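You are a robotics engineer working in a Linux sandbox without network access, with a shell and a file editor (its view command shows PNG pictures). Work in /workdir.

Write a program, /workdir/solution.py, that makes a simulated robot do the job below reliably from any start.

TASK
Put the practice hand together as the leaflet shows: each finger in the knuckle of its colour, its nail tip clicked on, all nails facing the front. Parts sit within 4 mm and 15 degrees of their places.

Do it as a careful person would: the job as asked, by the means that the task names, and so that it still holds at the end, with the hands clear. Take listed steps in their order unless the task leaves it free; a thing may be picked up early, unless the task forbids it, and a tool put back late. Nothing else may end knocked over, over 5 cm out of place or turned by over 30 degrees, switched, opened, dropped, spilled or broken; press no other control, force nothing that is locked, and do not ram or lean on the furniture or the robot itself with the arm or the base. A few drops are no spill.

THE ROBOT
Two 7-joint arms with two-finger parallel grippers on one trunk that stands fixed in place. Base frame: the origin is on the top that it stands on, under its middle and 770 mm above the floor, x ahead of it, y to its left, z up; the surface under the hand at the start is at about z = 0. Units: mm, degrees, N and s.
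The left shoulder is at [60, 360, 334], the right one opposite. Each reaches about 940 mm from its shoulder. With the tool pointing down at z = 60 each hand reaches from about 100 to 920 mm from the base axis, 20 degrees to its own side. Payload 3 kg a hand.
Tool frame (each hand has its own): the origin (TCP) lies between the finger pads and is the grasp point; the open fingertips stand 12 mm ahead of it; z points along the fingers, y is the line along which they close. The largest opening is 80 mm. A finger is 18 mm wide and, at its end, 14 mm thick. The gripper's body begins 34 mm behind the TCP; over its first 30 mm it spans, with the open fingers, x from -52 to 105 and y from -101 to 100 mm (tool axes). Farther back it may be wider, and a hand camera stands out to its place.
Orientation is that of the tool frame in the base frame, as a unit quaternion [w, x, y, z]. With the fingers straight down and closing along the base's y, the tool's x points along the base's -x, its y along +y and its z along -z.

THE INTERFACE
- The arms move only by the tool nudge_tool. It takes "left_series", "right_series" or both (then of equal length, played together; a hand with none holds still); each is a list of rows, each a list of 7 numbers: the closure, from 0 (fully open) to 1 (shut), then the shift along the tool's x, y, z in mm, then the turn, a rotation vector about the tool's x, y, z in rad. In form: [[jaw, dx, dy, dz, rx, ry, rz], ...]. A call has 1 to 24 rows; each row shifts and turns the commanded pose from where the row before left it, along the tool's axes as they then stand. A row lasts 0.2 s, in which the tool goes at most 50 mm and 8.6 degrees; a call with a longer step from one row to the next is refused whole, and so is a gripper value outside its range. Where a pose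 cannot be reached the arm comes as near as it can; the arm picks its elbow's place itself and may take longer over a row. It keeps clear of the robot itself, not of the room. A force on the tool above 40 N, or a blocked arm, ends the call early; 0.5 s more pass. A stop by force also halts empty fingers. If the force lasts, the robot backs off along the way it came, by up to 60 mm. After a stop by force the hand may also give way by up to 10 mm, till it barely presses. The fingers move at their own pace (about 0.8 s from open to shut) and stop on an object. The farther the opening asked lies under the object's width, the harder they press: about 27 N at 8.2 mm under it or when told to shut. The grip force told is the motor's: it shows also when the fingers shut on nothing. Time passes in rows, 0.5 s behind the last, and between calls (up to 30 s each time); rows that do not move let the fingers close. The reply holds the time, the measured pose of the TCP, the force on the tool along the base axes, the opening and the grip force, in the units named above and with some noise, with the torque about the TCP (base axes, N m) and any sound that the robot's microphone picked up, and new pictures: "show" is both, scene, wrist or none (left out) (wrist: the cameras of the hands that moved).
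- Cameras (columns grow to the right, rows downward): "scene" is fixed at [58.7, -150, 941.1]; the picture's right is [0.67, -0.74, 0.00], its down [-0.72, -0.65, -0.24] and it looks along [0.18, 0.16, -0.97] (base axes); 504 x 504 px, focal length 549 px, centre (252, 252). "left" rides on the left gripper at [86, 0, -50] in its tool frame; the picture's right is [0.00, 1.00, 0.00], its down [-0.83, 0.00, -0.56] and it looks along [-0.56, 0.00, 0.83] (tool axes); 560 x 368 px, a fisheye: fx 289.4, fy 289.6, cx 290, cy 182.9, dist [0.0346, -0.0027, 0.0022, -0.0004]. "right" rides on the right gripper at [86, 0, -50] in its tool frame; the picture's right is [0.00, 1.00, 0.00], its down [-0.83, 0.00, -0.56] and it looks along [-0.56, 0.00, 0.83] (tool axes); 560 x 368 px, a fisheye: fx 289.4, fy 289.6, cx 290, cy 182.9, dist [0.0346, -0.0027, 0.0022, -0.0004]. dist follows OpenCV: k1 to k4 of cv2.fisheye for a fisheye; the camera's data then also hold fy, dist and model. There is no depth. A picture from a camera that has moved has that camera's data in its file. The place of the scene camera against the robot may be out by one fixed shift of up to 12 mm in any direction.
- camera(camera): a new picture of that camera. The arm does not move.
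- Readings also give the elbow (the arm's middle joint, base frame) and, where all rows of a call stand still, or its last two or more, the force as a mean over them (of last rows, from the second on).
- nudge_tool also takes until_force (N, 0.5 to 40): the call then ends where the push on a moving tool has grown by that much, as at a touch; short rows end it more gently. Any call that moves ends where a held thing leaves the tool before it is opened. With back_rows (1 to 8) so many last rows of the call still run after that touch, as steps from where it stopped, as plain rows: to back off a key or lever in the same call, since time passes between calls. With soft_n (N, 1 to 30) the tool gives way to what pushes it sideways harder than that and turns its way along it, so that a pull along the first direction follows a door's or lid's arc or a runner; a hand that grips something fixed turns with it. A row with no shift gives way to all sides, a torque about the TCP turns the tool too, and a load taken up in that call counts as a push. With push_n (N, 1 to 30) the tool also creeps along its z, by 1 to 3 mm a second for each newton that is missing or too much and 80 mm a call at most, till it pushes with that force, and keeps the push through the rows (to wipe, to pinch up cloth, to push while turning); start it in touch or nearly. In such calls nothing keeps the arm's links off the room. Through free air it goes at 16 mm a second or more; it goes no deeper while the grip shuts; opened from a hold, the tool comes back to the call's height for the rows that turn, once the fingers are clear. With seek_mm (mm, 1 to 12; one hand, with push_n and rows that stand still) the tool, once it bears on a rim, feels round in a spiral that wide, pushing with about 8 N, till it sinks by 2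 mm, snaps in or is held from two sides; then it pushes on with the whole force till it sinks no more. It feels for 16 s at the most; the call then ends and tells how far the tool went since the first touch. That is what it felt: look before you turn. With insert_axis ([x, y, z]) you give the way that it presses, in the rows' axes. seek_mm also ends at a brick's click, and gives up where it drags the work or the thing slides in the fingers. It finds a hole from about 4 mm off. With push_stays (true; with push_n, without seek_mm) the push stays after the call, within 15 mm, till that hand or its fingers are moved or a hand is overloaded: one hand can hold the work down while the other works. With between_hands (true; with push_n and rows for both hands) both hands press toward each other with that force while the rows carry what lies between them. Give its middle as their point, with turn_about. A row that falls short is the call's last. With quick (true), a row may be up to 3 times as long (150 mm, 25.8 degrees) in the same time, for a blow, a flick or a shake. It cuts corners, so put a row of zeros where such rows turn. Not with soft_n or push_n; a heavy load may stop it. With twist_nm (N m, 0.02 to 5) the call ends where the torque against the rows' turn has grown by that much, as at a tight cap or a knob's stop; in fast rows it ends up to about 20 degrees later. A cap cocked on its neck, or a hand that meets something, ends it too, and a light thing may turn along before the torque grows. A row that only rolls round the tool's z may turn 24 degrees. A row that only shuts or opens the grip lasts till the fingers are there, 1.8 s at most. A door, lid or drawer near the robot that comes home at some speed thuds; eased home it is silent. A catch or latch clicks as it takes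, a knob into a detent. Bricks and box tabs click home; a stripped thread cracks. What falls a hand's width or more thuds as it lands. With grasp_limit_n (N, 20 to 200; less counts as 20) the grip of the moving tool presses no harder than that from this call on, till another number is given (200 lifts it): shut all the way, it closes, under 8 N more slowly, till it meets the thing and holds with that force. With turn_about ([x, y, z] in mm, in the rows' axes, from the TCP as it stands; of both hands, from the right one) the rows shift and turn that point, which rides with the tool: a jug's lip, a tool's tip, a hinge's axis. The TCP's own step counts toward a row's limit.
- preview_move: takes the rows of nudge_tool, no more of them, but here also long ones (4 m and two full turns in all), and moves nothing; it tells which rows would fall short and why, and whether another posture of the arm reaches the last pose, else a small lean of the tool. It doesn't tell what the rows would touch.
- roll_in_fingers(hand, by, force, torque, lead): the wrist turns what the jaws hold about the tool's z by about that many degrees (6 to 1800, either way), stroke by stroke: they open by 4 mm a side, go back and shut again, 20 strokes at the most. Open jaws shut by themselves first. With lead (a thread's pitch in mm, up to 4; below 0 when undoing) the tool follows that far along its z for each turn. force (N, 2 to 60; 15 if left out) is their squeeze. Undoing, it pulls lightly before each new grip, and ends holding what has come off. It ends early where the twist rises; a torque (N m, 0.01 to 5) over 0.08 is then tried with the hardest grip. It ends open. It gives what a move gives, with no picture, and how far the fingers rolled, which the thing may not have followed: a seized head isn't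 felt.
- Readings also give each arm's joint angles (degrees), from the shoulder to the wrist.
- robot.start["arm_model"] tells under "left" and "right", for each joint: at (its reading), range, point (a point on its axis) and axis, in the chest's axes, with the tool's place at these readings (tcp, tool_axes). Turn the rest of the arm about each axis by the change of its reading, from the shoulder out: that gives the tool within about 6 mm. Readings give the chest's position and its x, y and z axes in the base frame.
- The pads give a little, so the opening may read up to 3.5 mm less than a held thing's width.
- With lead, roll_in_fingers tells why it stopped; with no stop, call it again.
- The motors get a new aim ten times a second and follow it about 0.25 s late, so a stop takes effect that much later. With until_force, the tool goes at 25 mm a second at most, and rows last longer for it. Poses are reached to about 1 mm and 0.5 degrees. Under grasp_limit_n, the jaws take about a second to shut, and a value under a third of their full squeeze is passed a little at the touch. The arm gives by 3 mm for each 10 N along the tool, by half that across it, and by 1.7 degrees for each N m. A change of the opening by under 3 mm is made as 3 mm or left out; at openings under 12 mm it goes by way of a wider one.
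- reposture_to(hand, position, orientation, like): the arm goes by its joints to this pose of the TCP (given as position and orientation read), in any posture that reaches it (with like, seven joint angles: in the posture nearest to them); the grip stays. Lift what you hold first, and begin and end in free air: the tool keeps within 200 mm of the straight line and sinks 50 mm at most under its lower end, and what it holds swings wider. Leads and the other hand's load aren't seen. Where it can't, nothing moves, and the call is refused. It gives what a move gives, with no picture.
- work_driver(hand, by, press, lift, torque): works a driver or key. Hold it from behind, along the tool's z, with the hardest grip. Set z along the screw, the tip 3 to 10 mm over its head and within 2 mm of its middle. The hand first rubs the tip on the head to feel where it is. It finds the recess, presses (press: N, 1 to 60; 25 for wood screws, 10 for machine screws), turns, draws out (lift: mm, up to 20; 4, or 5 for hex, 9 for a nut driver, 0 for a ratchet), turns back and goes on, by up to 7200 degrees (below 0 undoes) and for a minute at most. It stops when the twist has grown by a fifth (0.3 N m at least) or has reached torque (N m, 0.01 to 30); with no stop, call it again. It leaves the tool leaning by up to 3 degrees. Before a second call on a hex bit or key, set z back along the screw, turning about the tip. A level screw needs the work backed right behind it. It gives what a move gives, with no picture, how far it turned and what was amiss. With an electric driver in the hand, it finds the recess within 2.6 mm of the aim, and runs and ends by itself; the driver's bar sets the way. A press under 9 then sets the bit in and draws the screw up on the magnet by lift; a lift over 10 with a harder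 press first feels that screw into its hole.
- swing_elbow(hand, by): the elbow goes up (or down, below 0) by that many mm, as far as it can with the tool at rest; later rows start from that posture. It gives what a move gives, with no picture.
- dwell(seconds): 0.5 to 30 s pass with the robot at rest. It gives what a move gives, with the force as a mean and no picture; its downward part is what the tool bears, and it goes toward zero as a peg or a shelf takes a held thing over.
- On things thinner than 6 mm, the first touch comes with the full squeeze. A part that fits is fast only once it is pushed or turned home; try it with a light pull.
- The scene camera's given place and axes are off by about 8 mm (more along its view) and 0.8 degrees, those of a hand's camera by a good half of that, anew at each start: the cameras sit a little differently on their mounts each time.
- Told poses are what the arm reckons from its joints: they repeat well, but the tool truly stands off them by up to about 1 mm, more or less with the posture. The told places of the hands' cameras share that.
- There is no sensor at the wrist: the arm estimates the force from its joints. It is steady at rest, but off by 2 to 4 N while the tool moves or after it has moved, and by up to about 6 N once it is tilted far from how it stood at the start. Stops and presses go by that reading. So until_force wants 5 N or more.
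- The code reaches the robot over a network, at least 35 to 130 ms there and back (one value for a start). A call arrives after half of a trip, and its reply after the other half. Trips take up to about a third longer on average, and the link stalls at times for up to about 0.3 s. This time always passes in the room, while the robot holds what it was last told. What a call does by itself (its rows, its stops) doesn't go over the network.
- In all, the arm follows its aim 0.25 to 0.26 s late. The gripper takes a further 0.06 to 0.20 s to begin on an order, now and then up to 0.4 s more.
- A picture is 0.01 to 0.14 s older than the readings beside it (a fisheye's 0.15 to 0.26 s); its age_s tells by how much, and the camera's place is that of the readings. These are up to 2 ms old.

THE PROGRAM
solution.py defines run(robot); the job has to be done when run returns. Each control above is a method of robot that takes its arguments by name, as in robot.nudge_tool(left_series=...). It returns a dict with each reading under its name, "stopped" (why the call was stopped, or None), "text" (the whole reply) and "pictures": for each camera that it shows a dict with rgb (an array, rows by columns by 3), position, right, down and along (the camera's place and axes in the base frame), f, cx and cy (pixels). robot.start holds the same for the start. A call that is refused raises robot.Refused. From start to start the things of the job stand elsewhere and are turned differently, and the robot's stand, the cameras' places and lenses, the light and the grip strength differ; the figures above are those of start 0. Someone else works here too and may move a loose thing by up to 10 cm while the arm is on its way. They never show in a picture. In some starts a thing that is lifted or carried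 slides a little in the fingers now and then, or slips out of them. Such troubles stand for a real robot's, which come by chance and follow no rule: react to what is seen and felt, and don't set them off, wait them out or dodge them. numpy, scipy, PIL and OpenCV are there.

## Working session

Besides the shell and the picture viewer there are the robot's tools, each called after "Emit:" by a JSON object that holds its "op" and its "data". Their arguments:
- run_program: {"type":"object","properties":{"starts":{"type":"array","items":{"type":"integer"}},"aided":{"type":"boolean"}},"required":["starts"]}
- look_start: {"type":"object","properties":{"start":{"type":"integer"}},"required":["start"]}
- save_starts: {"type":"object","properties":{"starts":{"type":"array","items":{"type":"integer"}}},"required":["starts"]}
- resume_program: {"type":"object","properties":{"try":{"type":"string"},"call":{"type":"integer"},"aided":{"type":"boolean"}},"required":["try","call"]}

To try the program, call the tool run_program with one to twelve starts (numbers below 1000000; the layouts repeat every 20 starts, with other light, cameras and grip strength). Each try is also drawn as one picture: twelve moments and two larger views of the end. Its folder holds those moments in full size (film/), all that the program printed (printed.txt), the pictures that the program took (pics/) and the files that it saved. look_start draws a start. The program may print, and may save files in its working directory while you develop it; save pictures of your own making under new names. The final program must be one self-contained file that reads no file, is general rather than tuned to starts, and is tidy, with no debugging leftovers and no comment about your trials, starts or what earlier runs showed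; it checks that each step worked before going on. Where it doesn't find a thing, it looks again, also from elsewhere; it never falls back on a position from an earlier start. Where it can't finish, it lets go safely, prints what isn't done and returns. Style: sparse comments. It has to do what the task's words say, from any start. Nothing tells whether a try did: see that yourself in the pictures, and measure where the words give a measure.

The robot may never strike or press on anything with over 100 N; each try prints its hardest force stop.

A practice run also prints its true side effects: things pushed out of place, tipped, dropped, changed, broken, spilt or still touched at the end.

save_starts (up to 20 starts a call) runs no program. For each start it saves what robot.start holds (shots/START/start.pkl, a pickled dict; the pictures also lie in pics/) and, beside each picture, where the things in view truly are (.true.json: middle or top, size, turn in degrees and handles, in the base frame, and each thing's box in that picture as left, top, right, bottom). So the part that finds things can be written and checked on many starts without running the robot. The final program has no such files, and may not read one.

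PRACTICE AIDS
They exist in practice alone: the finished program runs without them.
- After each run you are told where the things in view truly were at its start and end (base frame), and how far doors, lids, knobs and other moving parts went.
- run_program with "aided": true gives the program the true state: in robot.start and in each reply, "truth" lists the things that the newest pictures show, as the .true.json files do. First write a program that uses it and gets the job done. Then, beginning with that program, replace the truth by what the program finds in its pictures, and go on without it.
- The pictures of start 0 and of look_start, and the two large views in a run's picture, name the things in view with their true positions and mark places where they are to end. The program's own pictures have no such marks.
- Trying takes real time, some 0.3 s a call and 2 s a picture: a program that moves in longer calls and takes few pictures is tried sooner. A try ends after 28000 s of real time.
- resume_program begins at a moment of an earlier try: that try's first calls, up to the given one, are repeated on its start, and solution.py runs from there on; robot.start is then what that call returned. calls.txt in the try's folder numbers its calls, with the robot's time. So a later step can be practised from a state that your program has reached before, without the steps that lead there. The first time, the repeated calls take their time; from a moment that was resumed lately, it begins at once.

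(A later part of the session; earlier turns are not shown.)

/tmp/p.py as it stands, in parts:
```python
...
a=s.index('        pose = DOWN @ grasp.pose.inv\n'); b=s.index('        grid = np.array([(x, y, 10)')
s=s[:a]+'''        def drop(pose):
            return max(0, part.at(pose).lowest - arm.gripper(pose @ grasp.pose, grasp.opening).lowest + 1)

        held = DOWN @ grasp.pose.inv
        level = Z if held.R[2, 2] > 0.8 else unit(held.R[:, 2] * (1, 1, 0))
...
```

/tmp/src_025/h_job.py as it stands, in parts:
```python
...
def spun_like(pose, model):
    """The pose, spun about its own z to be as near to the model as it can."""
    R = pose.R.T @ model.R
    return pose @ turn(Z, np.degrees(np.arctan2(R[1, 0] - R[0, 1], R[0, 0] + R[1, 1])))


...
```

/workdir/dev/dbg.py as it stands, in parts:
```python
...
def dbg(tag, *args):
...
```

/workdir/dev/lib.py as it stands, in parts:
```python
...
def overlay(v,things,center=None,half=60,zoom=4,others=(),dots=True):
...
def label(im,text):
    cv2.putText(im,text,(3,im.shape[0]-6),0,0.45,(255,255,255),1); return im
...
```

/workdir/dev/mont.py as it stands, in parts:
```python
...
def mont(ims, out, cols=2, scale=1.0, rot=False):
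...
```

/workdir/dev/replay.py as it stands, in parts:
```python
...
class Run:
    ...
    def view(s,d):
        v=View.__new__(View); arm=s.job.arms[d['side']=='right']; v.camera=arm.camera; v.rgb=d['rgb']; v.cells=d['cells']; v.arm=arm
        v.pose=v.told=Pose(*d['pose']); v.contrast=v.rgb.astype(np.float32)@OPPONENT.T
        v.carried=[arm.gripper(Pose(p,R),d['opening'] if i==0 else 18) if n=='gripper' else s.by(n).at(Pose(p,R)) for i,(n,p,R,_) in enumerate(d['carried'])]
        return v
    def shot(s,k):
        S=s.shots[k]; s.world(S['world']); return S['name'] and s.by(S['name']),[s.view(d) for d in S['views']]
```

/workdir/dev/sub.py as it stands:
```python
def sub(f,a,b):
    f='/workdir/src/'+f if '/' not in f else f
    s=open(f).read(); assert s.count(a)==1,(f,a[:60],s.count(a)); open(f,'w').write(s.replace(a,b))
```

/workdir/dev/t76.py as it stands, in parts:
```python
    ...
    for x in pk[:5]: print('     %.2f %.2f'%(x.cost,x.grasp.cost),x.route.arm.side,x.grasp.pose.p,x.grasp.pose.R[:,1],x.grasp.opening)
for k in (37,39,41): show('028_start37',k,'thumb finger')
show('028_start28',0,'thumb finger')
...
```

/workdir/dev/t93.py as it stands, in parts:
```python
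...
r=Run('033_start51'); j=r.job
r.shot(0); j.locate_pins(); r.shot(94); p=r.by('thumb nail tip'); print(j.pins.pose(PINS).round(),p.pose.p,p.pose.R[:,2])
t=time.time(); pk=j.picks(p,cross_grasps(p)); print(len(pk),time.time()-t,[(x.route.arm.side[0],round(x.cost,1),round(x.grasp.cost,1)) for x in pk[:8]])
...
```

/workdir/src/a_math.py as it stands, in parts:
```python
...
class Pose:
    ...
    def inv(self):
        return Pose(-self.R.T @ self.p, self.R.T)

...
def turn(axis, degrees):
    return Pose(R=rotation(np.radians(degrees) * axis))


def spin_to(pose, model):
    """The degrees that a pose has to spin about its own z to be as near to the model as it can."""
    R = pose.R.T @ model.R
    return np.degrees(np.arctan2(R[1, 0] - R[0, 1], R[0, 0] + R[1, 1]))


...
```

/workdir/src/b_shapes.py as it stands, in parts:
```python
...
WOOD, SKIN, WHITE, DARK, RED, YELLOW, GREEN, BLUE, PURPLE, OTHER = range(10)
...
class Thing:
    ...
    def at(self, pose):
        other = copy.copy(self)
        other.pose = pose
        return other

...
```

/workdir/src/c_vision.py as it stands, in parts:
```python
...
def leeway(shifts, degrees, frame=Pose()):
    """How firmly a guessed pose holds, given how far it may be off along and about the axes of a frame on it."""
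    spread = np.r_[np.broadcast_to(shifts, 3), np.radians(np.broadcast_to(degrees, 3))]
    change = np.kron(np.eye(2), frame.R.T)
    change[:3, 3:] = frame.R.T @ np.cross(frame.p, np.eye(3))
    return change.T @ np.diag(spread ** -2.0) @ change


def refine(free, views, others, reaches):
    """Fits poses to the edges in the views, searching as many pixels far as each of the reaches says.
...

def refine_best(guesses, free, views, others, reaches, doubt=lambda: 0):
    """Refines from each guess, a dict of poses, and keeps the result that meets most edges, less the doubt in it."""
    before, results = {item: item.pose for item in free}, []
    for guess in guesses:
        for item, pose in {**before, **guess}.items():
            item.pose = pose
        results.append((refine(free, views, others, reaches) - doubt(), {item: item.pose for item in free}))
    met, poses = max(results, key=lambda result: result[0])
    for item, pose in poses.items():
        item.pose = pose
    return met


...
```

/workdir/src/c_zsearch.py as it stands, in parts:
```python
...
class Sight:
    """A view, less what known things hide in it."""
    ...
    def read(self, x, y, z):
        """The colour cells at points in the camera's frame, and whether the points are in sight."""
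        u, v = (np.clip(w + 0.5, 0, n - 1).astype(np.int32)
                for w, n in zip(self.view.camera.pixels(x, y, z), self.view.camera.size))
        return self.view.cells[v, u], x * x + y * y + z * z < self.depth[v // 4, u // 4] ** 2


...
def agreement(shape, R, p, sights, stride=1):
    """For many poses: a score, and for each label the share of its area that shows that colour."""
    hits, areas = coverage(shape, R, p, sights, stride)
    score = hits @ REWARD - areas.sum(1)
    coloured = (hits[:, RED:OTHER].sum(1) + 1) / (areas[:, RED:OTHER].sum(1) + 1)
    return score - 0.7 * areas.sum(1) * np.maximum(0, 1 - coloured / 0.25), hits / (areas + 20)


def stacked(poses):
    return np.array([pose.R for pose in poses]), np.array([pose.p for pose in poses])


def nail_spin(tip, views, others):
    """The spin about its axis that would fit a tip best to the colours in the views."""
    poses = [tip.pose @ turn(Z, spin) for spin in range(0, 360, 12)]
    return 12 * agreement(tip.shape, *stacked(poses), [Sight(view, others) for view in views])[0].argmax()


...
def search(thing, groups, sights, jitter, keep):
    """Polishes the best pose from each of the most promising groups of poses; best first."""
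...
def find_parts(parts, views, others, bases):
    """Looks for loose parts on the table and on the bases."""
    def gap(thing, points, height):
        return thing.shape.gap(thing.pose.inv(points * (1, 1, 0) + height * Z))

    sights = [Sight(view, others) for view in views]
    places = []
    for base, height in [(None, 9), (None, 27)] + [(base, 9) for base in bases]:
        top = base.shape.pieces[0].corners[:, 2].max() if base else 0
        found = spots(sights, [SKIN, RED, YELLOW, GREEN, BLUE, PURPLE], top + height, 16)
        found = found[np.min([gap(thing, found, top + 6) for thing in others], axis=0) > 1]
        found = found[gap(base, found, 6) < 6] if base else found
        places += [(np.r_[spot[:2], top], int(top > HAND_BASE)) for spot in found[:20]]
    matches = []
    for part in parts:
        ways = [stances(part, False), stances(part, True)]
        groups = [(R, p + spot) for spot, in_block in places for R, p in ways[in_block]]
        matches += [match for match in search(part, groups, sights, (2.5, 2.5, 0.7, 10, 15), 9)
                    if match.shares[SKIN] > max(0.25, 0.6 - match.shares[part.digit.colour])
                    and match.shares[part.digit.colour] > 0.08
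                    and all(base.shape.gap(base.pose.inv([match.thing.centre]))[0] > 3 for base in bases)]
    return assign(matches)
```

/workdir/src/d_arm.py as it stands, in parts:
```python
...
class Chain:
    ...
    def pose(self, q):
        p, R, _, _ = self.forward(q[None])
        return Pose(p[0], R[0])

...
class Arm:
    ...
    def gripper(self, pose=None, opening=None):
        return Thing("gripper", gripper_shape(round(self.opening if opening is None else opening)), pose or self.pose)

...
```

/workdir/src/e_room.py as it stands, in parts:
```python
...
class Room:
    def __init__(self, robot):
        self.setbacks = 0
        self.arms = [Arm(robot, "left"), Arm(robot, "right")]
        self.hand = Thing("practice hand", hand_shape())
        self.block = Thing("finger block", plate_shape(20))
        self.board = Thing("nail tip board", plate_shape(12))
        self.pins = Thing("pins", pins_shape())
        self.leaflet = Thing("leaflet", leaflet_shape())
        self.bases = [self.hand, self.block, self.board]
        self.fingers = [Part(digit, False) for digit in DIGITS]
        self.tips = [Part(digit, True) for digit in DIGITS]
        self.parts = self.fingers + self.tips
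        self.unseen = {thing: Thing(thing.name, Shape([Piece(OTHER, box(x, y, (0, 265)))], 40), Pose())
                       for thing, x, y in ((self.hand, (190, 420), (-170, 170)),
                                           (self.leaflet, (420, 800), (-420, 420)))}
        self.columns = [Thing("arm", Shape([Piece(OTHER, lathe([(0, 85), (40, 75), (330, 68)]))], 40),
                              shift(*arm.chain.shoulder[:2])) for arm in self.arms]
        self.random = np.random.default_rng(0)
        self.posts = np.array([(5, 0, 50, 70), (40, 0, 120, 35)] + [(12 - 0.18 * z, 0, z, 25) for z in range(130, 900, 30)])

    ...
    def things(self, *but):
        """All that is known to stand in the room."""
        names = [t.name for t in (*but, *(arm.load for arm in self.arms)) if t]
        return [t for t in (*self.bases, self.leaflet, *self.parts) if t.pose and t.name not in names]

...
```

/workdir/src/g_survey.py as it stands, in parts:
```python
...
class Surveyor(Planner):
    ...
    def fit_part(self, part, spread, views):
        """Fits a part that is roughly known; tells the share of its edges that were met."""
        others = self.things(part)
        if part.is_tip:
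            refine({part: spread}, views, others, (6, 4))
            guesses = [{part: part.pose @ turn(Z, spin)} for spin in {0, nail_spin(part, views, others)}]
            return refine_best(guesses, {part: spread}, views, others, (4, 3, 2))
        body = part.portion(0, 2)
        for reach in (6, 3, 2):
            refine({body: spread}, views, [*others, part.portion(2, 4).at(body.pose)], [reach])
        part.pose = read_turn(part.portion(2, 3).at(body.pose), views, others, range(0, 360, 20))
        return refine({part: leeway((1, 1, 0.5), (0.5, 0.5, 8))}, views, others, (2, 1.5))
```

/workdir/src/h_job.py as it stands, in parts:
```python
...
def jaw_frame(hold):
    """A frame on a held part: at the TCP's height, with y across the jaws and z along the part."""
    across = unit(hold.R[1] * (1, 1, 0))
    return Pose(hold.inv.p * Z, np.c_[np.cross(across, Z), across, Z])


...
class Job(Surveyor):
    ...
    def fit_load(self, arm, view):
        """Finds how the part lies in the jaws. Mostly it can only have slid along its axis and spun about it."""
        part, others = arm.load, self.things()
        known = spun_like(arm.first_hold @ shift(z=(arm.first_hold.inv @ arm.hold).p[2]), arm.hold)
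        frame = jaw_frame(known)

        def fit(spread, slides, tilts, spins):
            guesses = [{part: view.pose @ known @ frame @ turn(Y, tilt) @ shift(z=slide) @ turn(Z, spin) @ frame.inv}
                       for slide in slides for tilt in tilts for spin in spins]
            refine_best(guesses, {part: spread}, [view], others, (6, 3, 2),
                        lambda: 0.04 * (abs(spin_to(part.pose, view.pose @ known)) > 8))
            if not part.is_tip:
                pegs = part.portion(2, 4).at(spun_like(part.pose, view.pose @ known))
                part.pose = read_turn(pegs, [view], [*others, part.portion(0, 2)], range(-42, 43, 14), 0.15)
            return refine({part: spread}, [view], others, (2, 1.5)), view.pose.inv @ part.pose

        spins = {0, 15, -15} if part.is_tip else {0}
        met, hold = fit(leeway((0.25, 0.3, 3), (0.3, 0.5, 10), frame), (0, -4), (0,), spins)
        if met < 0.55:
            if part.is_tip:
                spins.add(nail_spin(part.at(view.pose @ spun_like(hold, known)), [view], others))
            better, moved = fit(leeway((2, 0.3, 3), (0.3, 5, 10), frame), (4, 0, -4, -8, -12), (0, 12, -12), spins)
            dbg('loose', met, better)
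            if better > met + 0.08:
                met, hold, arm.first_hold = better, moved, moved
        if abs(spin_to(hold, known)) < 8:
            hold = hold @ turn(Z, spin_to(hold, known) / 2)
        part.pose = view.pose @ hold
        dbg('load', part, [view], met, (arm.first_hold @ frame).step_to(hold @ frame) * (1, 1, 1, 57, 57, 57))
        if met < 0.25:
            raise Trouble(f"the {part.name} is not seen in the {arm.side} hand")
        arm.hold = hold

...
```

```bash
cd /workdir; grep -v "  step\|shares\|^     \|confirm\|  swing\|  swung" runs/038_start63/log.txt | sed -n '/load#130/,/seated/p' | sed 's/ r[0-9]* / /; s/  */ /g; s/practice hand/H/; s/thumb nail tip/TT/; s/thumb finger/TF/' | grep -v "base#" | cut -c1-120 | head -24; cd dev; cat > t104.py <<'EOF'
from replay import *
n=sys.argv[1]; r=Run(n); j=r.job; ims=[]
for k in map(int,sys.argv[3:]):
    p,views=r.shot(k); v=views[-1]; arm=v.arm
    h=v.pose.inv@p.pose
    print(k,h.p,h.R[:,2],-h.R[:,1])
    ims.append(label(overlay(v,[p],p.centre,int(sys.argv[2]),400/2/int(sys.argv[2]),[t for t in j.things(p)]),'%d'%k))
mont(ims,'/workdir/v/a.png',3)
EOF
python3 t104.py 038_start63 62 71 72 78 81 97 113
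```

```text
c483 t717 load#130 TT 0.58 [ 0.24 -0.19 0.56 0.09 -0.24 12.9 ]
c489 t722 load#133 TT 0.59 [ 0.29 -0.24 0.53 0.01 -0.29 11.61]
c489 t722 down 8.00 [-0.69 -0.43 8.01 0.04 -0.04 0.08] [1. 1.4 0.4] False
c492 t725 load#134 TT 0.59 [ 0.26 -0.21 0.58 0.05 -0.2 11.23]
c498 t731 loose 0.53 0.75
c498 t731 load#137 TT 0.75 [ 0. 0. 0. 0. 0. -2.7]
c498 t731 down 7.23 [-0.11 -0.79 7.6 -0.04 0.06 -0.08] [-0.4 1.3 1.6] False
c501 t735 load#138 TT 0.76 [-0.04 -0.01 0.01 -0. 0.01 -0.98]
c507 t741 load#141 TT 0.63 [-0.05 0.01 0.1 0.14 0.03 -1.57]
c507 t741 down 7.85 [-1.18 -0.81 7.66 0.12 -0.01 -0.04] [-0.3 0.5 -0.1] False
c510 t743 load#142 TT 0.66 [ 0.01 -0.02 0.04 0.18 -0.03 -1.24]
c516 t749 load#145 TT 0.70 [-0.14 0.06 0.26 0.16 0.12 -1.08]
c516 t749 down 7.88 [-0.8 -0.27 7.63 0.01 -0.17 -0.17] [0.9 0.6 2.4] False
c519 t751 load#146 TT 0.67 [-0.15 0.11 0.28 0.13 0.15 -1. ]
c525 t757 load#149 TT 0.66 [-0.14 0.05 0.32 0.14 0.1 -1.37]
c525 t757 down 8.61 [-0.36 -0.09 8.58 0.26 -0.14 0.04] [-0.6 0.3 0.7] False
c528 t759 load#150 TT 0.70 [-0.12 0.07 0.31 0.19 0.07 0.99]
c534 t765 load#153 TT 0.71 [-0.13 0.04 0.26 0.1 0.14 -1.13]
c534 t765 down 8.13 [-0.3 -0.36 8.18 0.17 -0.16 -0.02] [0.2 1.3 1. ] False
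c537 t767 load#154 TT 0.72 [-0.09 0.07 0.25 0.17 0.05 -0.63]
c543 t773 load#157 TT 0.62 [-0.11 0.06 0.3 0.14 0.08 -1.07]
c543 t773 down 8.95 [-0.54 -0.47 8.88 0.31 -0.17 -0.06] [1.5 1.7 0. ] False
c546 t775 load#158 TT 0.65 [-0.11 0.05 0.32 0.18 -0.02 11.14]
c552 t781 load#161 TT 0.75 [ 0.02 -0.08 0.13 0.11 -0.04 9.3 ]
71 [-0.58  0.54 17.52] [ 0.01  0.   -1.  ] [-0.33 -0.94 -0.  ]
72 [-1.59 -0.32 18.17] [ 0.01  0.07 -1.  ] [-0.53 -0.85 -0.06]
78 [-1.42 -0.32 18.16] [ 0.01  0.07 -1.  ] [-0.6  -0.8  -0.06]
81 [-1.59 -0.29 18.13] [ 0.01  0.07 -1.  ] [-0.74 -0.68 -0.05]
97 [-1.68 -0.34 17.92] [ 0.01  0.07 -1.  ] [-0.8  -0.6  -0.05]
113 [-1.86 -0.53 17.97] [ 0.02  0.07 -1.  ] [-0.68 -0.73 -0.06]
```

View /workdir/v/a.png

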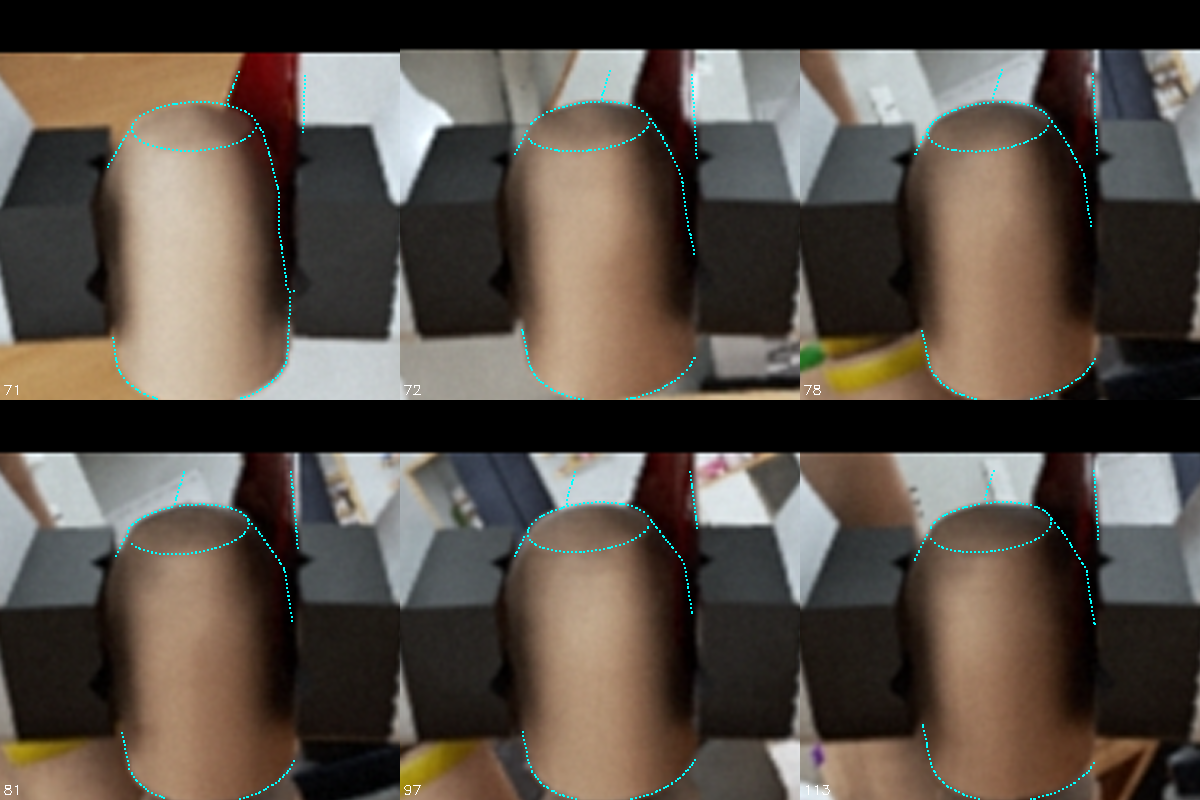

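```bash
cd /workdir/dev; cat > t105.py <<'EOF'
from replay import *
import re
res=[]
for d in sorted(glob.glob('/workdir/runs/042*')+glob.glob('/workdir/runs/038*')+glob.glob('/workdir/runs/034*')):
    n=d.split('/')[-1]; r=Run(n); j=r.job
    L=open(d+'/log.txt').read().split('\n'); good=[]; last=None
    for l in L:
        m=re.search(r'load#(\d+) .*nail tip',l)
        if m: last=int(m[1])
        if ' down ' in l and 'set down' not in l and last:
            good.append((last,'True' in l)); last=None
    for k,ok in good:
        p,views=r.shot(k); v=views[-1]; sights=[Sight(v,j.things(p))]
        spins=np.arange(-30,31,3); sc,sh=agreement(p.shape,*stacked([p.pose@turn(Z,s) for s in spins]),sights)
        c=sh[:,p.digit.colour]; h=v.pose.inv@p.pose
        res.append((n[-2:],k,p.name[:5],ok,np.degrees(np.arcsin(-h.R[0,1])).round(),spins[sc.argmax()],spins[(c+sh[:,SKIN]).argmax()],c[10].round(2),c.max().round(2),(c+sh[:,SKIN]).max()-(c+sh[:,SKIN])[10]))
ok=[x for x in res if x[3]]
print(len(ok),'agreement argmax',np.percentile([x[5] for x in ok],[2,10,25,50,75,90,98]),'share argmax',np.percentile([x[6] for x in ok],[2,10,25,50,75,90,98]))
print('gain',np.percentile([x[9] for x in ok],[50,75,90,98]).round(2),'share',np.percentile([x[7] for x in ok],[2,10,50]))
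print('skews',np.unique([round(x[4]/18)*18 for x in ok],return_counts=True))
for x in res:
    if not x[3] or x[9]>0.15: print(*x[:9],'%.2f'%x[9])
EOF
python3 t105.py
```

```text
117 agreement argmax [-23.04 -13.2   -9.    -3.     3.     9.    15.  ] share argmax [-12.  -6.  -3.   0.   0.   3.  12.]
gain [0.01 0.03 0.06 0.18] share [0.47 0.67 0.87]
skews (array([-36, -18,   0,  18,  36,  54]), array([ 1,  1, 11, 60, 42,  2]))
55 94 thumb True -2.0 -9 -9 0.53 0.72 0.21
63 81 thumb False -47.0 -30 -30 0.38 0.61 0.23
63 85 thumb False -46.0 -30 -30 0.4 0.73 0.36
63 89 thumb False -45.0 -30 -30 0.34 0.64 0.34
63 93 thumb False -49.0 -30 -30 0.43 0.84 0.42
63 97 thumb False -53.0 -21 -30 0.32 0.64 0.33
63 101 thumb False -46.0 -30 -30 0.39 0.72 0.38
63 105 thumb False -46.0 -30 -30 0.4 0.77 0.40
63 109 thumb False -44.0 -30 -30 0.38 0.76 0.44
63 113 thumb False -43.0 -27 -27 0.32 0.58 0.30
63 117 thumb False -43.0 -27 -27 0.43 0.81 0.43
63 129 thumb False -44.0 -30 -30 0.38 0.77 0.44
63 133 thumb False -43.0 -27 -27 0.36 0.77 0.42
63 137 thumb False -46.0 -30 -30 0.38 0.69 0.34
63 141 thumb False -47.0 -30 -30 0.41 0.84 0.46
63 145 thumb False -47.0 -30 -30 0.41 0.81 0.42
63 149 thumb False -47.0 -30 -30 0.4 0.81 0.41
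63 153 thumb False -47.0 -30 -30 0.4 0.82 0.41
63 157 thumb False -47.0 -30 -30 0.41 0.81 0.40
63 161 thumb False -58.0 -24 -24 0.36 0.65 0.27
63 165 thumb False -52.0 -21 -21 0.42 0.71 0.29
75 83 littl False 1.0 -24 -21 0.34 0.55 0.30
75 87 littl False -1.0 -27 -24 0.23 0.52 0.40
75 88 littl True -2.0 -24 -24 0.23 0.53 0.43
75 102 thumb True -4.0 -24 -12 0.44 0.63 0.20
```

```bash
cd /workdir/dev; cat > /tmp/p.py <<'EOF'
from sub import sub
sub('c_zsearch.py','''def nail_spin(''','''def colour_fit(part, sights):
    """How much of a part's skin and of its colour the pictures bear out, from 0 to 1."""
    return agreement(part.shape, *stacked([part.pose]), sights)[1][0, [SKIN, part.digit.colour]].mean()


def nail_spin(''')
sub('c_zsearch.py','''def nail_spin(tip, views, others):
    """The spin about its axis that would fit a tip best to the colours in the views."""''','''def nail_spin(tip, sights):
    """The spin about its axis that would fit a tip best to the colours in the pictures."""''')
sub('c_zsearch.py','[Sight(view, others) for view in views])[0].argmax()','sights)[0].argmax()')
sub('c_vision.py','''def refine_best(guesses, free, views, others, reaches, doubt=lambda: 0):
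    """Refines from each guess, a dict of poses, and keeps the result that meets most edges, less the doubt in it."""''','''def refine_best(guesses, free, views, others, reaches, merit=lambda: 0):
    """Refines from each guess, a dict of poses, and keeps the best result, by the edges met and its other merit."""''')
sub('c_vision.py','''        results.append((refine(free, views, others, reaches) - doubt(), {item: item.pose for item in free}))
    met, poses = max(results, key=lambda result: result[0])
''','''        met = refine(free, views, others, reaches)
        results.append((met + merit(), met, {item: item.pose for item in free}))
    _, met, poses = max(results, key=lambda result: result[0])
''')
sub('g_survey.py','''            guesses = [{part: part.pose @ turn(Z, spin)} for spin in {0, nail_spin(part, views, others)}]
            return refine_best(guesses, {part: spread}, views, others, (4, 3, 2))
''','''            sights = [Sight(view, others) for view in views]
            guesses = [{part: part.pose @ turn(Z, spin)} for spin in {0, nail_spin(part, sights)}]
            return refine_best(guesses, {part: spread}, views, others, (4, 3, 2), lambda: colour_fit(part, sights))
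''')
sub('h_job.py','''        frame = jaw_frame(known)

''','''        frame = jaw_frame(known)
        view.carried = [arm.gripper(view.pose)]
        sights = [Sight(view, others)]

''')
sub('h_job.py','''                        lambda: 0.04 * (abs(spin_to(part.pose, view.pose @ known)) > 8))
''','''                        lambda: colour_fit(part, sights) - 0.04 * (abs(spin_to(part.pose, view.pose @ known)) > 8))
''')
sub('h_job.py','''            return refine({part: spread}, [view], others, (2, 1.5)), view.pose.inv @ part.pose
''','''            return refine({part: spread}, [view], others, (2, 1.5)), colour_fit(part, sights), view.pose.inv @ part.pose
''')
sub('h_job.py','met, hold = fit(leeway((0.25','met, colours, hold = fit(leeway((0.25')
sub('h_job.py','''                spins.add(nail_spin(part.at(view.pose @ spun_like(hold, known)), [view], others))
            better, moved = fit(leeway((2, 0.3, 3), (0.3, 5, 10), frame), (4, 0, -4, -8, -12), (0, 12, -12), spins)
            dbg('loose', met, better)
            if better > met + 0.08:
                met, hold, arm.first_hold = better, moved, moved
''','''                spins.add(nail_spin(part.at(view.pose @ spun_like(hold, known)), sights))
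            loose = fit(leeway((2, 0.3, 3), (0.3, 5, 10), frame), (4, 0, -4, -8, -12), (0, 12, -12), spins)
            dbg('loose', met, colours, *loose[:2])
            if sum(loose[:2]) > met + colours + 0.08:
                met, _, hold = loose
                arm.first_hold = hold
''')
EOF
PYTHONPATH=. python3 /tmp/p.py; grep -n "carried" ../src/*.py
```

```text
../src/c_vision.py:90:        self.carried = arm.tools(self.pose)
../src/c_vision.py:120:        for other in [*others, *(t for t in self.carried if t.name != thing.name)]:
../src/c_zsearch.py:18:        pieces = [(piece, t.pose) for t in (*things, *view.carried) for piece in t.shape.pieces]
../src/h_job.py:105:        view.carried = [arm.gripper(view.pose)]
../src/h_job.py:151:            view.carried.append(giver.gripper())
```

```bash
cd /workdir; wc -l src/*.py; cat src/c_vision.py
```

```text
   81 src/a_math.py
  245 src/b_shapes.py
  258 src/c_vision.py
  176 src/c_zsearch.py
  220 src/d_arm.py
  198 src/e_room.py
  232 src/f_plan.py
  183 src/g_survey.py
  326 src/h_job.py
 1919 total


# Pictures, and fitting shapes to their edges.

OPPONENT = np.array([[0.5, 0.5, 0.5], [1.8, -1.8, 0], [0.8, 0.8, -1.6]], np.float32)
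Outline = namedtuple("Outline", "pixels normals points")

# Colours as pinkness, warmth and lightness against the table's wood: label, mean, spread.
TONES = [
    (WOOD, (0.03, 0.09, -0.25), (0.05, 0.09, 0.22)), (WOOD, (-0.02, 0, 0), (0.04, 0.08, 0.12)),
    (WOOD, (0.08, -0.05, -0.05), (0.035, 0.08, 0.16)),
    (WOOD, (0.06, -0.22, 0.12), (0.04, 0.1, 0.13)), (SKIN, (0.21, -0.14, -0.44), (0.05, 0.12, 0.28)),
    (SKIN, (0.17, -0.22, -0.08), (0.04, 0.07, 0.15)), (SKIN, (0.15, -0.37, 0.22), (0.04, 0.08, 0.13)),
    (WHITE, (0.15, -0.53, 0.08), (0.04, 0.07, 0.2)), (WHITE, (0.13, -0.64, 0.44), (0.04, 0.08, 0.15)),
    (DARK, (0.2, -0.54, -1.2), (0.08, 0.22, 0.35)), (DARK, (0.17, -0.77, -0.64), (0.05, 0.1, 0.18)),
    (RED, (1.4, 0.85, -1.2), (0.45, 0.3, 0.4)), (RED, (0.6, 0.2, -0.65), (0.2, 0.24, 0.45)),
    (YELLOW, (-1.1, 1, -0.6), (0.3, 0.3, 0.3)), (YELLOW, (-0.4, 0.2, -0.35), (0.2, 0.24, 0.35)),
    (GREEN, (-1, -0.4, -1), (0.5, 0.25, 0.35)), (GREEN, (-0.3, -0.35, -0.5), (0.2, 0.15, 0.4)),
    (BLUE, (0.85, -1.6, -1.1), (0.22, 0.45, 0.35)), (BLUE, (0.52, -0.85, -0.6), (0.14, 0.2, 0.45)),
    (BLUE, (0.62, -0.55, -0.95), (0.15, 0.22, 0.3)), (PURPLE, (1.6, -0.8, -1), (0.5, 0.18, 0.35)),
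    (PURPLE, (0.75, -0.52, -0.6), (0.22, 0.14, 0.45)),
]
TONE_LOW, TONE_STEP, TONE_CELLS = np.array([-1.2, -1.8, -1.8]), np.array([0.02, 0.04, 0.1]), (140, 72, 26)


@functools.lru_cache(None)
def chances():
    """For each label, how likely a pixel in each cell of colour belongs to it."""
    cells = (TONE_LOW + TONE_STEP * np.indices(TONE_CELLS).reshape(3, -1).T).astype(np.float32)
    table = np.zeros((OTHER + 1, len(cells)), np.float32)
    for label, mean, spread in TONES:
        table[label] += (1 + (((cells - mean) / spread) ** 2).sum(1) / 8) ** -5.5 / np.prod(spread)
    table /= table.sum(0)
    table[OTHER] = 1 - table[WOOD]
    table[SKIN] += 0.7 * table[WHITE]
    return table


def picture_axes(picture):
    return Rotation.from_matrix(np.array([picture["right"], picture["down"], picture["along"]]).T).as_matrix()


class Camera:
    """A wrist camera; its pose is its place on the gripper."""

    def __init__(self, picture, tool):
        self.pose = self.told = tool.inv @ Pose(picture["position"], picture_axes(picture))
        self.size = np.array(picture["rgb"].shape[1::-1])
        self.focal = np.array([picture["f"], picture["fy"]], np.float32)
        self.centre = np.array([picture["cx"], picture["cy"]], np.float32)
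        self.lens = np.array([*picture["dist"][::-1], 1], np.float32)
        self.wood = []

    def bent(self, angle):
        return angle * np.polyval(self.lens, angle * angle)

    def pixels(self, x, y, z):
        r = np.sqrt(x * x + y * y) + 1e-6
        scale = self.bent(np.minimum(np.arctan2(r, z), 1.6)) / r
        return x * scale * self.focal[0] + self.centre[0], y * scale * self.focal[1] + self.centre[1]

    def cells(self, rgb):
        """The colour cell of each pixel."""
        r, g, b = np.log(cv2.GaussianBlur(rgb.astype(np.float32), (0, 0), 0.6) + 12).transpose(2, 0, 1)
        tones = np.stack([r + b - 2 * g, r - b, (r + g + b) / 3], -1)
        some = tones[::4, ::4].reshape(-1, 3)
        wood = some[(some[:, 1] > 0.35) & (some[:, 0] < 0)]
        usual = np.median(wood if len(wood) > len(some) / 10 else some, axis=0)
        if len(wood) > len(some) / 4:
            self.wood.append(usual[:2].copy())
        if self.wood:
            usual[:2] = np.median(self.wood, axis=0)
        index = np.rint((tones - usual - TONE_LOW) / TONE_STEP).astype(int)
        return np.ravel_multi_index(index.transpose(2, 0, 1), TONE_CELLS, mode="clip").astype(np.int32)

    def rays(self, pixels):
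        flat, angles = (pixels - self.centre) / self.focal, np.linspace(0, 1.6, 400)
        r = np.linalg.norm(flat, axis=1) + 1e-9
        angle = np.interp(r, self.bent(angles), angles)
        return np.c_[flat * (np.sin(angle) / r)[:, None], np.cos(angle)]


class View:
    """A picture; its pose is that of the tool which took it."""

    def __init__(self, picture, arm):
        self.camera, self.rgb = arm.camera, picture["rgb"]
        self.cells = self.camera.cells(self.rgb)
        self.pose = self.told = Pose(arm.pose.p, picture_axes(picture) @ arm.camera.told.R.T)
        self.carried = arm.tools(self.pose)
        self.contrast = self.rgb.astype(np.float32) @ OPPONENT.T

    @property
    def eye(self):
        return self.pose @ self.camera.pose

    def project(self, points):
        return np.stack(self.camera.pixels(*self.eye.inv(points).T), -1)

    def rays(self, pixels):
        return self.camera.rays(pixels) @ self.eye.R.T

    def cast(self, pieces, pixels):
        """For each pixel the nearest of the placed pieces (-1 for none), the mark on it and its distance."""
        eye, rays = self.eye.p, self.rays(pixels)
        first, mark, depth = np.full(len(rays), -1), np.zeros(len(rays), int), np.full(len(rays), 5000.0)
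        for i, (piece, pose) in enumerate(pieces):
            origin, local = (eye - pose.p) @ pose.R, rays @ pose.R
            distance = piece.hit(origin, local)
            nearer = np.flatnonzero(distance < depth)
            first[nearer], depth[nearer] = i, distance[nearer]
            mark[nearer] = piece.patch(origin + local[nearer] * distance[nearer, None])
        return first, mark, depth

    def in_the_way(self, thing, others):
        """The pieces of other things that may hide some of a thing."""
        eye = self.eye.p
        axis, distance = unit(thing.centre - eye), norm(thing.centre - eye)
        found = []
        for other in [*others, *(t for t in self.carried if t.name != thing.name)]:
            for piece in other.shape.pieces:
                offset = other.pose(piece.centre) - eye
                along = offset @ axis
                reach = piece.radius + 1.3 * thing.shape.radius * max(0, along + piece.radius) / distance
                if along - piece.radius < distance + thing.shape.radius and norm(offset - along * axis) < reach:
                    found.append((piece, other.pose))
        return found

    def outline(self, thing, others):
        """The edges that a thing should show: their pixels, their normals and their points on the thing."""
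        pieces = [(piece, thing.pose) for piece in thing.shape.pieces]
        exact = np.array([piece.exact for piece, _ in pieces])
        corners = self.project(thing.pose(np.vstack([piece.corners for piece, _ in pieces if piece.exact])))
        low, high = np.maximum(corners.min(0) - 4, 6), np.minimum(corners.max(0) + 4, self.camera.size - 6)
        if (high - low < 8).any():
            return None
        pieces += self.in_the_way(thing, others)
        exact = np.r_[exact, np.zeros(len(pieces) + 1 - len(exact), bool)]

        def regions(pixels):
            first, mark, depth = self.cast(pieces, pixels)
            return np.where(exact[first], 1 + 16 * first + mark, 0), depth - 1.5 * ~exact[first]

        step = np.clip(np.sqrt(np.prod(high - low)) / 70, 1.2, 3)
        grid = np.stack(np.meshgrid(*(np.arange(a, b, step) for a, b in zip(low, high))), -1)
        region = regions(grid.reshape(-1, 2))[0].reshape(grid.shape[:2])
        across, down = region[:, 1:] != region[:, :-1], region[1:] != region[:-1]
        a, b = np.r_[grid[:, :-1][across], grid[:-1][down]], np.r_[grid[:, 1:][across], grid[1:][down]]
        if len(a) < 10:
            return None
        region_a = np.r_[region[:, :-1][across], region[:-1][down]]
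        for _ in range(4):
            middle = (a + b) / 2
            same = (regions(middle)[0] == region_a)[:, None]
            a, b = np.where(same, middle, a), np.where(same, b, middle)
        sides, depths = (found.reshape(2, -1) for found in regions(np.r_[a, b]))
        pixels = (a + b) / 2
        keys = np.c_[pixels, 100 * np.sort(sides.T)]
        spacing, near = cKDTree(keys).query(keys, 5)
        local = pixels[near] - pixels[near].mean(1, keepdims=True)
        spread, axes = np.linalg.eigh(local.transpose(0, 2, 1) @ local)
        keep = (spread[:, 0] < 0.03 * spread[:, 1]) & (spacing[:, -1] < 4 * step)
        keep &= np.choose(depths.argmin(0), sides) > 0
        points = self.eye.p + self.rays(pixels) * depths.min(0)[:, None]
        return Outline(pixels[keep], axes[keep, :, 0], thing.pose.inv(points[keep])) if keep.any() else None

    def slopes(self, pixels, normals, reach):
        """The contrast across each edge at half-pixel steps within reach."""
        steps = np.arange(-reach - 1, reach + 1.1, 0.5)
        line = pixels[:, None] + normals[:, None] * steps[:, None]
        along = (normals[:, ::-1] * (1, -1))[:, None]
        profile = sum(cv2.remap(self.contrast, (line + k * along).astype(np.float32), None, cv2.INTER_CUBIC)
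                      for k in (-1, 0, 1)) / 3
        return np.linalg.norm(profile[:, 4:] - profile[:, :-4], axis=-1)

    def edges(self, pixels, normals, reach):
        """How far along each normal the picture has its edge, and how much that edge counts."""
        slopes = self.slopes(pixels, normals, reach)
        peak = slopes[:, 1:-1].argmax(1) + 1
        before, top, after = np.take_along_axis(slopes, peak[:, None] + (-1, 0, 1), 1).T
        offset = (peak + 0.5 * (before - after) / np.minimum(before - 2 * top + after, -1e-6)) / 2 - reach
        weight = (top >= np.maximum(before, after)) * np.clip((top - 8) / 30, 0, 1)
        return np.where(weight > 0, offset, 0), weight


def leeway(shifts, degrees, frame=Pose()):
    """How firmly a guessed pose holds, given how far it may be off along and about the axes of a frame on it."""
    spread = np.r_[np.broadcast_to(shifts, 3), np.radians(np.broadcast_to(degrees, 3))]
    change = np.kron(np.eye(2), frame.R.T)
    change[:3, 3:] = frame.R.T @ np.cross(frame.p, np.eye(3))
    return change.T @ np.diag(spread ** -2.0) @ change


def refine(free, views, others, reaches):
    """Fits poses to the edges in the views, searching as many pixels far as each of the reaches says.

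    `free` maps things, cameras and views to their leeway. Returns the share of the edges that were met.
    """
    things = [item for item in free if isinstance(item, Thing)]
    anchors = [getattr(item, "told", item.pose) for item in free]
    firmness = block_diag(*free.values())
    met = 0.0
    for reach in reaches:
        rows, offsets, weights = [], [], []
        for view, thing in itertools.product(views, things):
            outline = view.outline(thing, [t for t in (*things, *others) if t is not thing])
            if outline is None:
                continue
            points = thing.pose(outline.points)
            slope = np.stack([((view.project(points + 0.2 * axis) - view.project(points - 0.2 * axis))
                               * outline.normals).sum(1) / 0.4 for axis in (X, Y, Z)], 1)
            moved = {thing: (1, thing.pose), view.camera: (-1, view.eye), view: (-1, view.pose)}
            row = np.zeros((len(points), len(free), 6))
            for i, item in enumerate(free):
                if item in moved:
                    sign, frame = moved[item]
                    row[:, i] = sign * np.c_[slope @ frame.R, np.cross(points - frame.p, slope) @ frame.R]
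            offset, weight = view.edges(outline.pixels, outline.normals, reach)
            rows.append(row.reshape(len(points), -1)), offsets.append(offset), weights.append(weight)
        if not rows:
            return 0.0
        rows, offsets, weights = map(np.concatenate, (rows, offsets, weights))
        pull = firmness @ np.concatenate([item.pose.step_to(anchor) for item, anchor in zip(free, anchors)])
        step = np.zeros(rows.shape[1])
        for scale in np.geomspace(reach, max(reach / 5, 0.6), 6):
            weighted = rows.T * (weights / 4 / (1 + ((offsets - rows @ step) / scale) ** 2) ** 2)
            step = np.linalg.solve(weighted @ rows + firmness, weighted @ offsets + pull)
        for item, change in zip(free, step.reshape(-1, 6)):
            item.pose = item.pose.nudged(change)
        met = np.mean((weights > 0) * np.exp(-(offsets - rows @ step) ** 2))
    return met


def refine_best(guesses, free, views, others, reaches, merit=lambda: 0):
    """Refines from each guess, a dict of poses, and keeps the best result, by the edges met and its other merit."""
    before, results = {item: item.pose for item in free}, []
    for guess in guesses:
        for item, pose in {**before, **guess}.items():
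            item.pose = pose
        met = refine(free, views, others, reaches)
        results.append((met + merit(), met, {item: item.pose for item in free}))
    _, met, poses = max(results, key=lambda result: result[0])
    for item, pose in poses.items():
        item.pose = pose
    return met


def read_turn(pegs, views, others, spins, doubt=0.0):
    """The spin of a finger's keyed pegs that fits best, as a pose. With doubt, a change needs that much more evidence."""
    given, found = pegs.pose, []
    for spin in spins:
        pegs.pose = given @ turn(Z, spin)
        met = refine({pegs: leeway((0.5, 0.5, 0.3), (0.1, 0.1, 15))}, views, others, (2, 2, 1.5))
        outlines = [(view, view.outline(pegs, others)) for view in views]
        slopes = np.concatenate([[0]] + [view.slopes(o.pixels, o.normals, 1)[:, 2] for view, o in outlines if o])
        change = (given.inv @ pegs.pose).angle
        found.append((met + np.log(8 + slopes).mean() - doubt * ((change > 8) + change / 40), pegs.pose))
    return spun_like(given, max(found, key=lambda result: result[0])[1])
```

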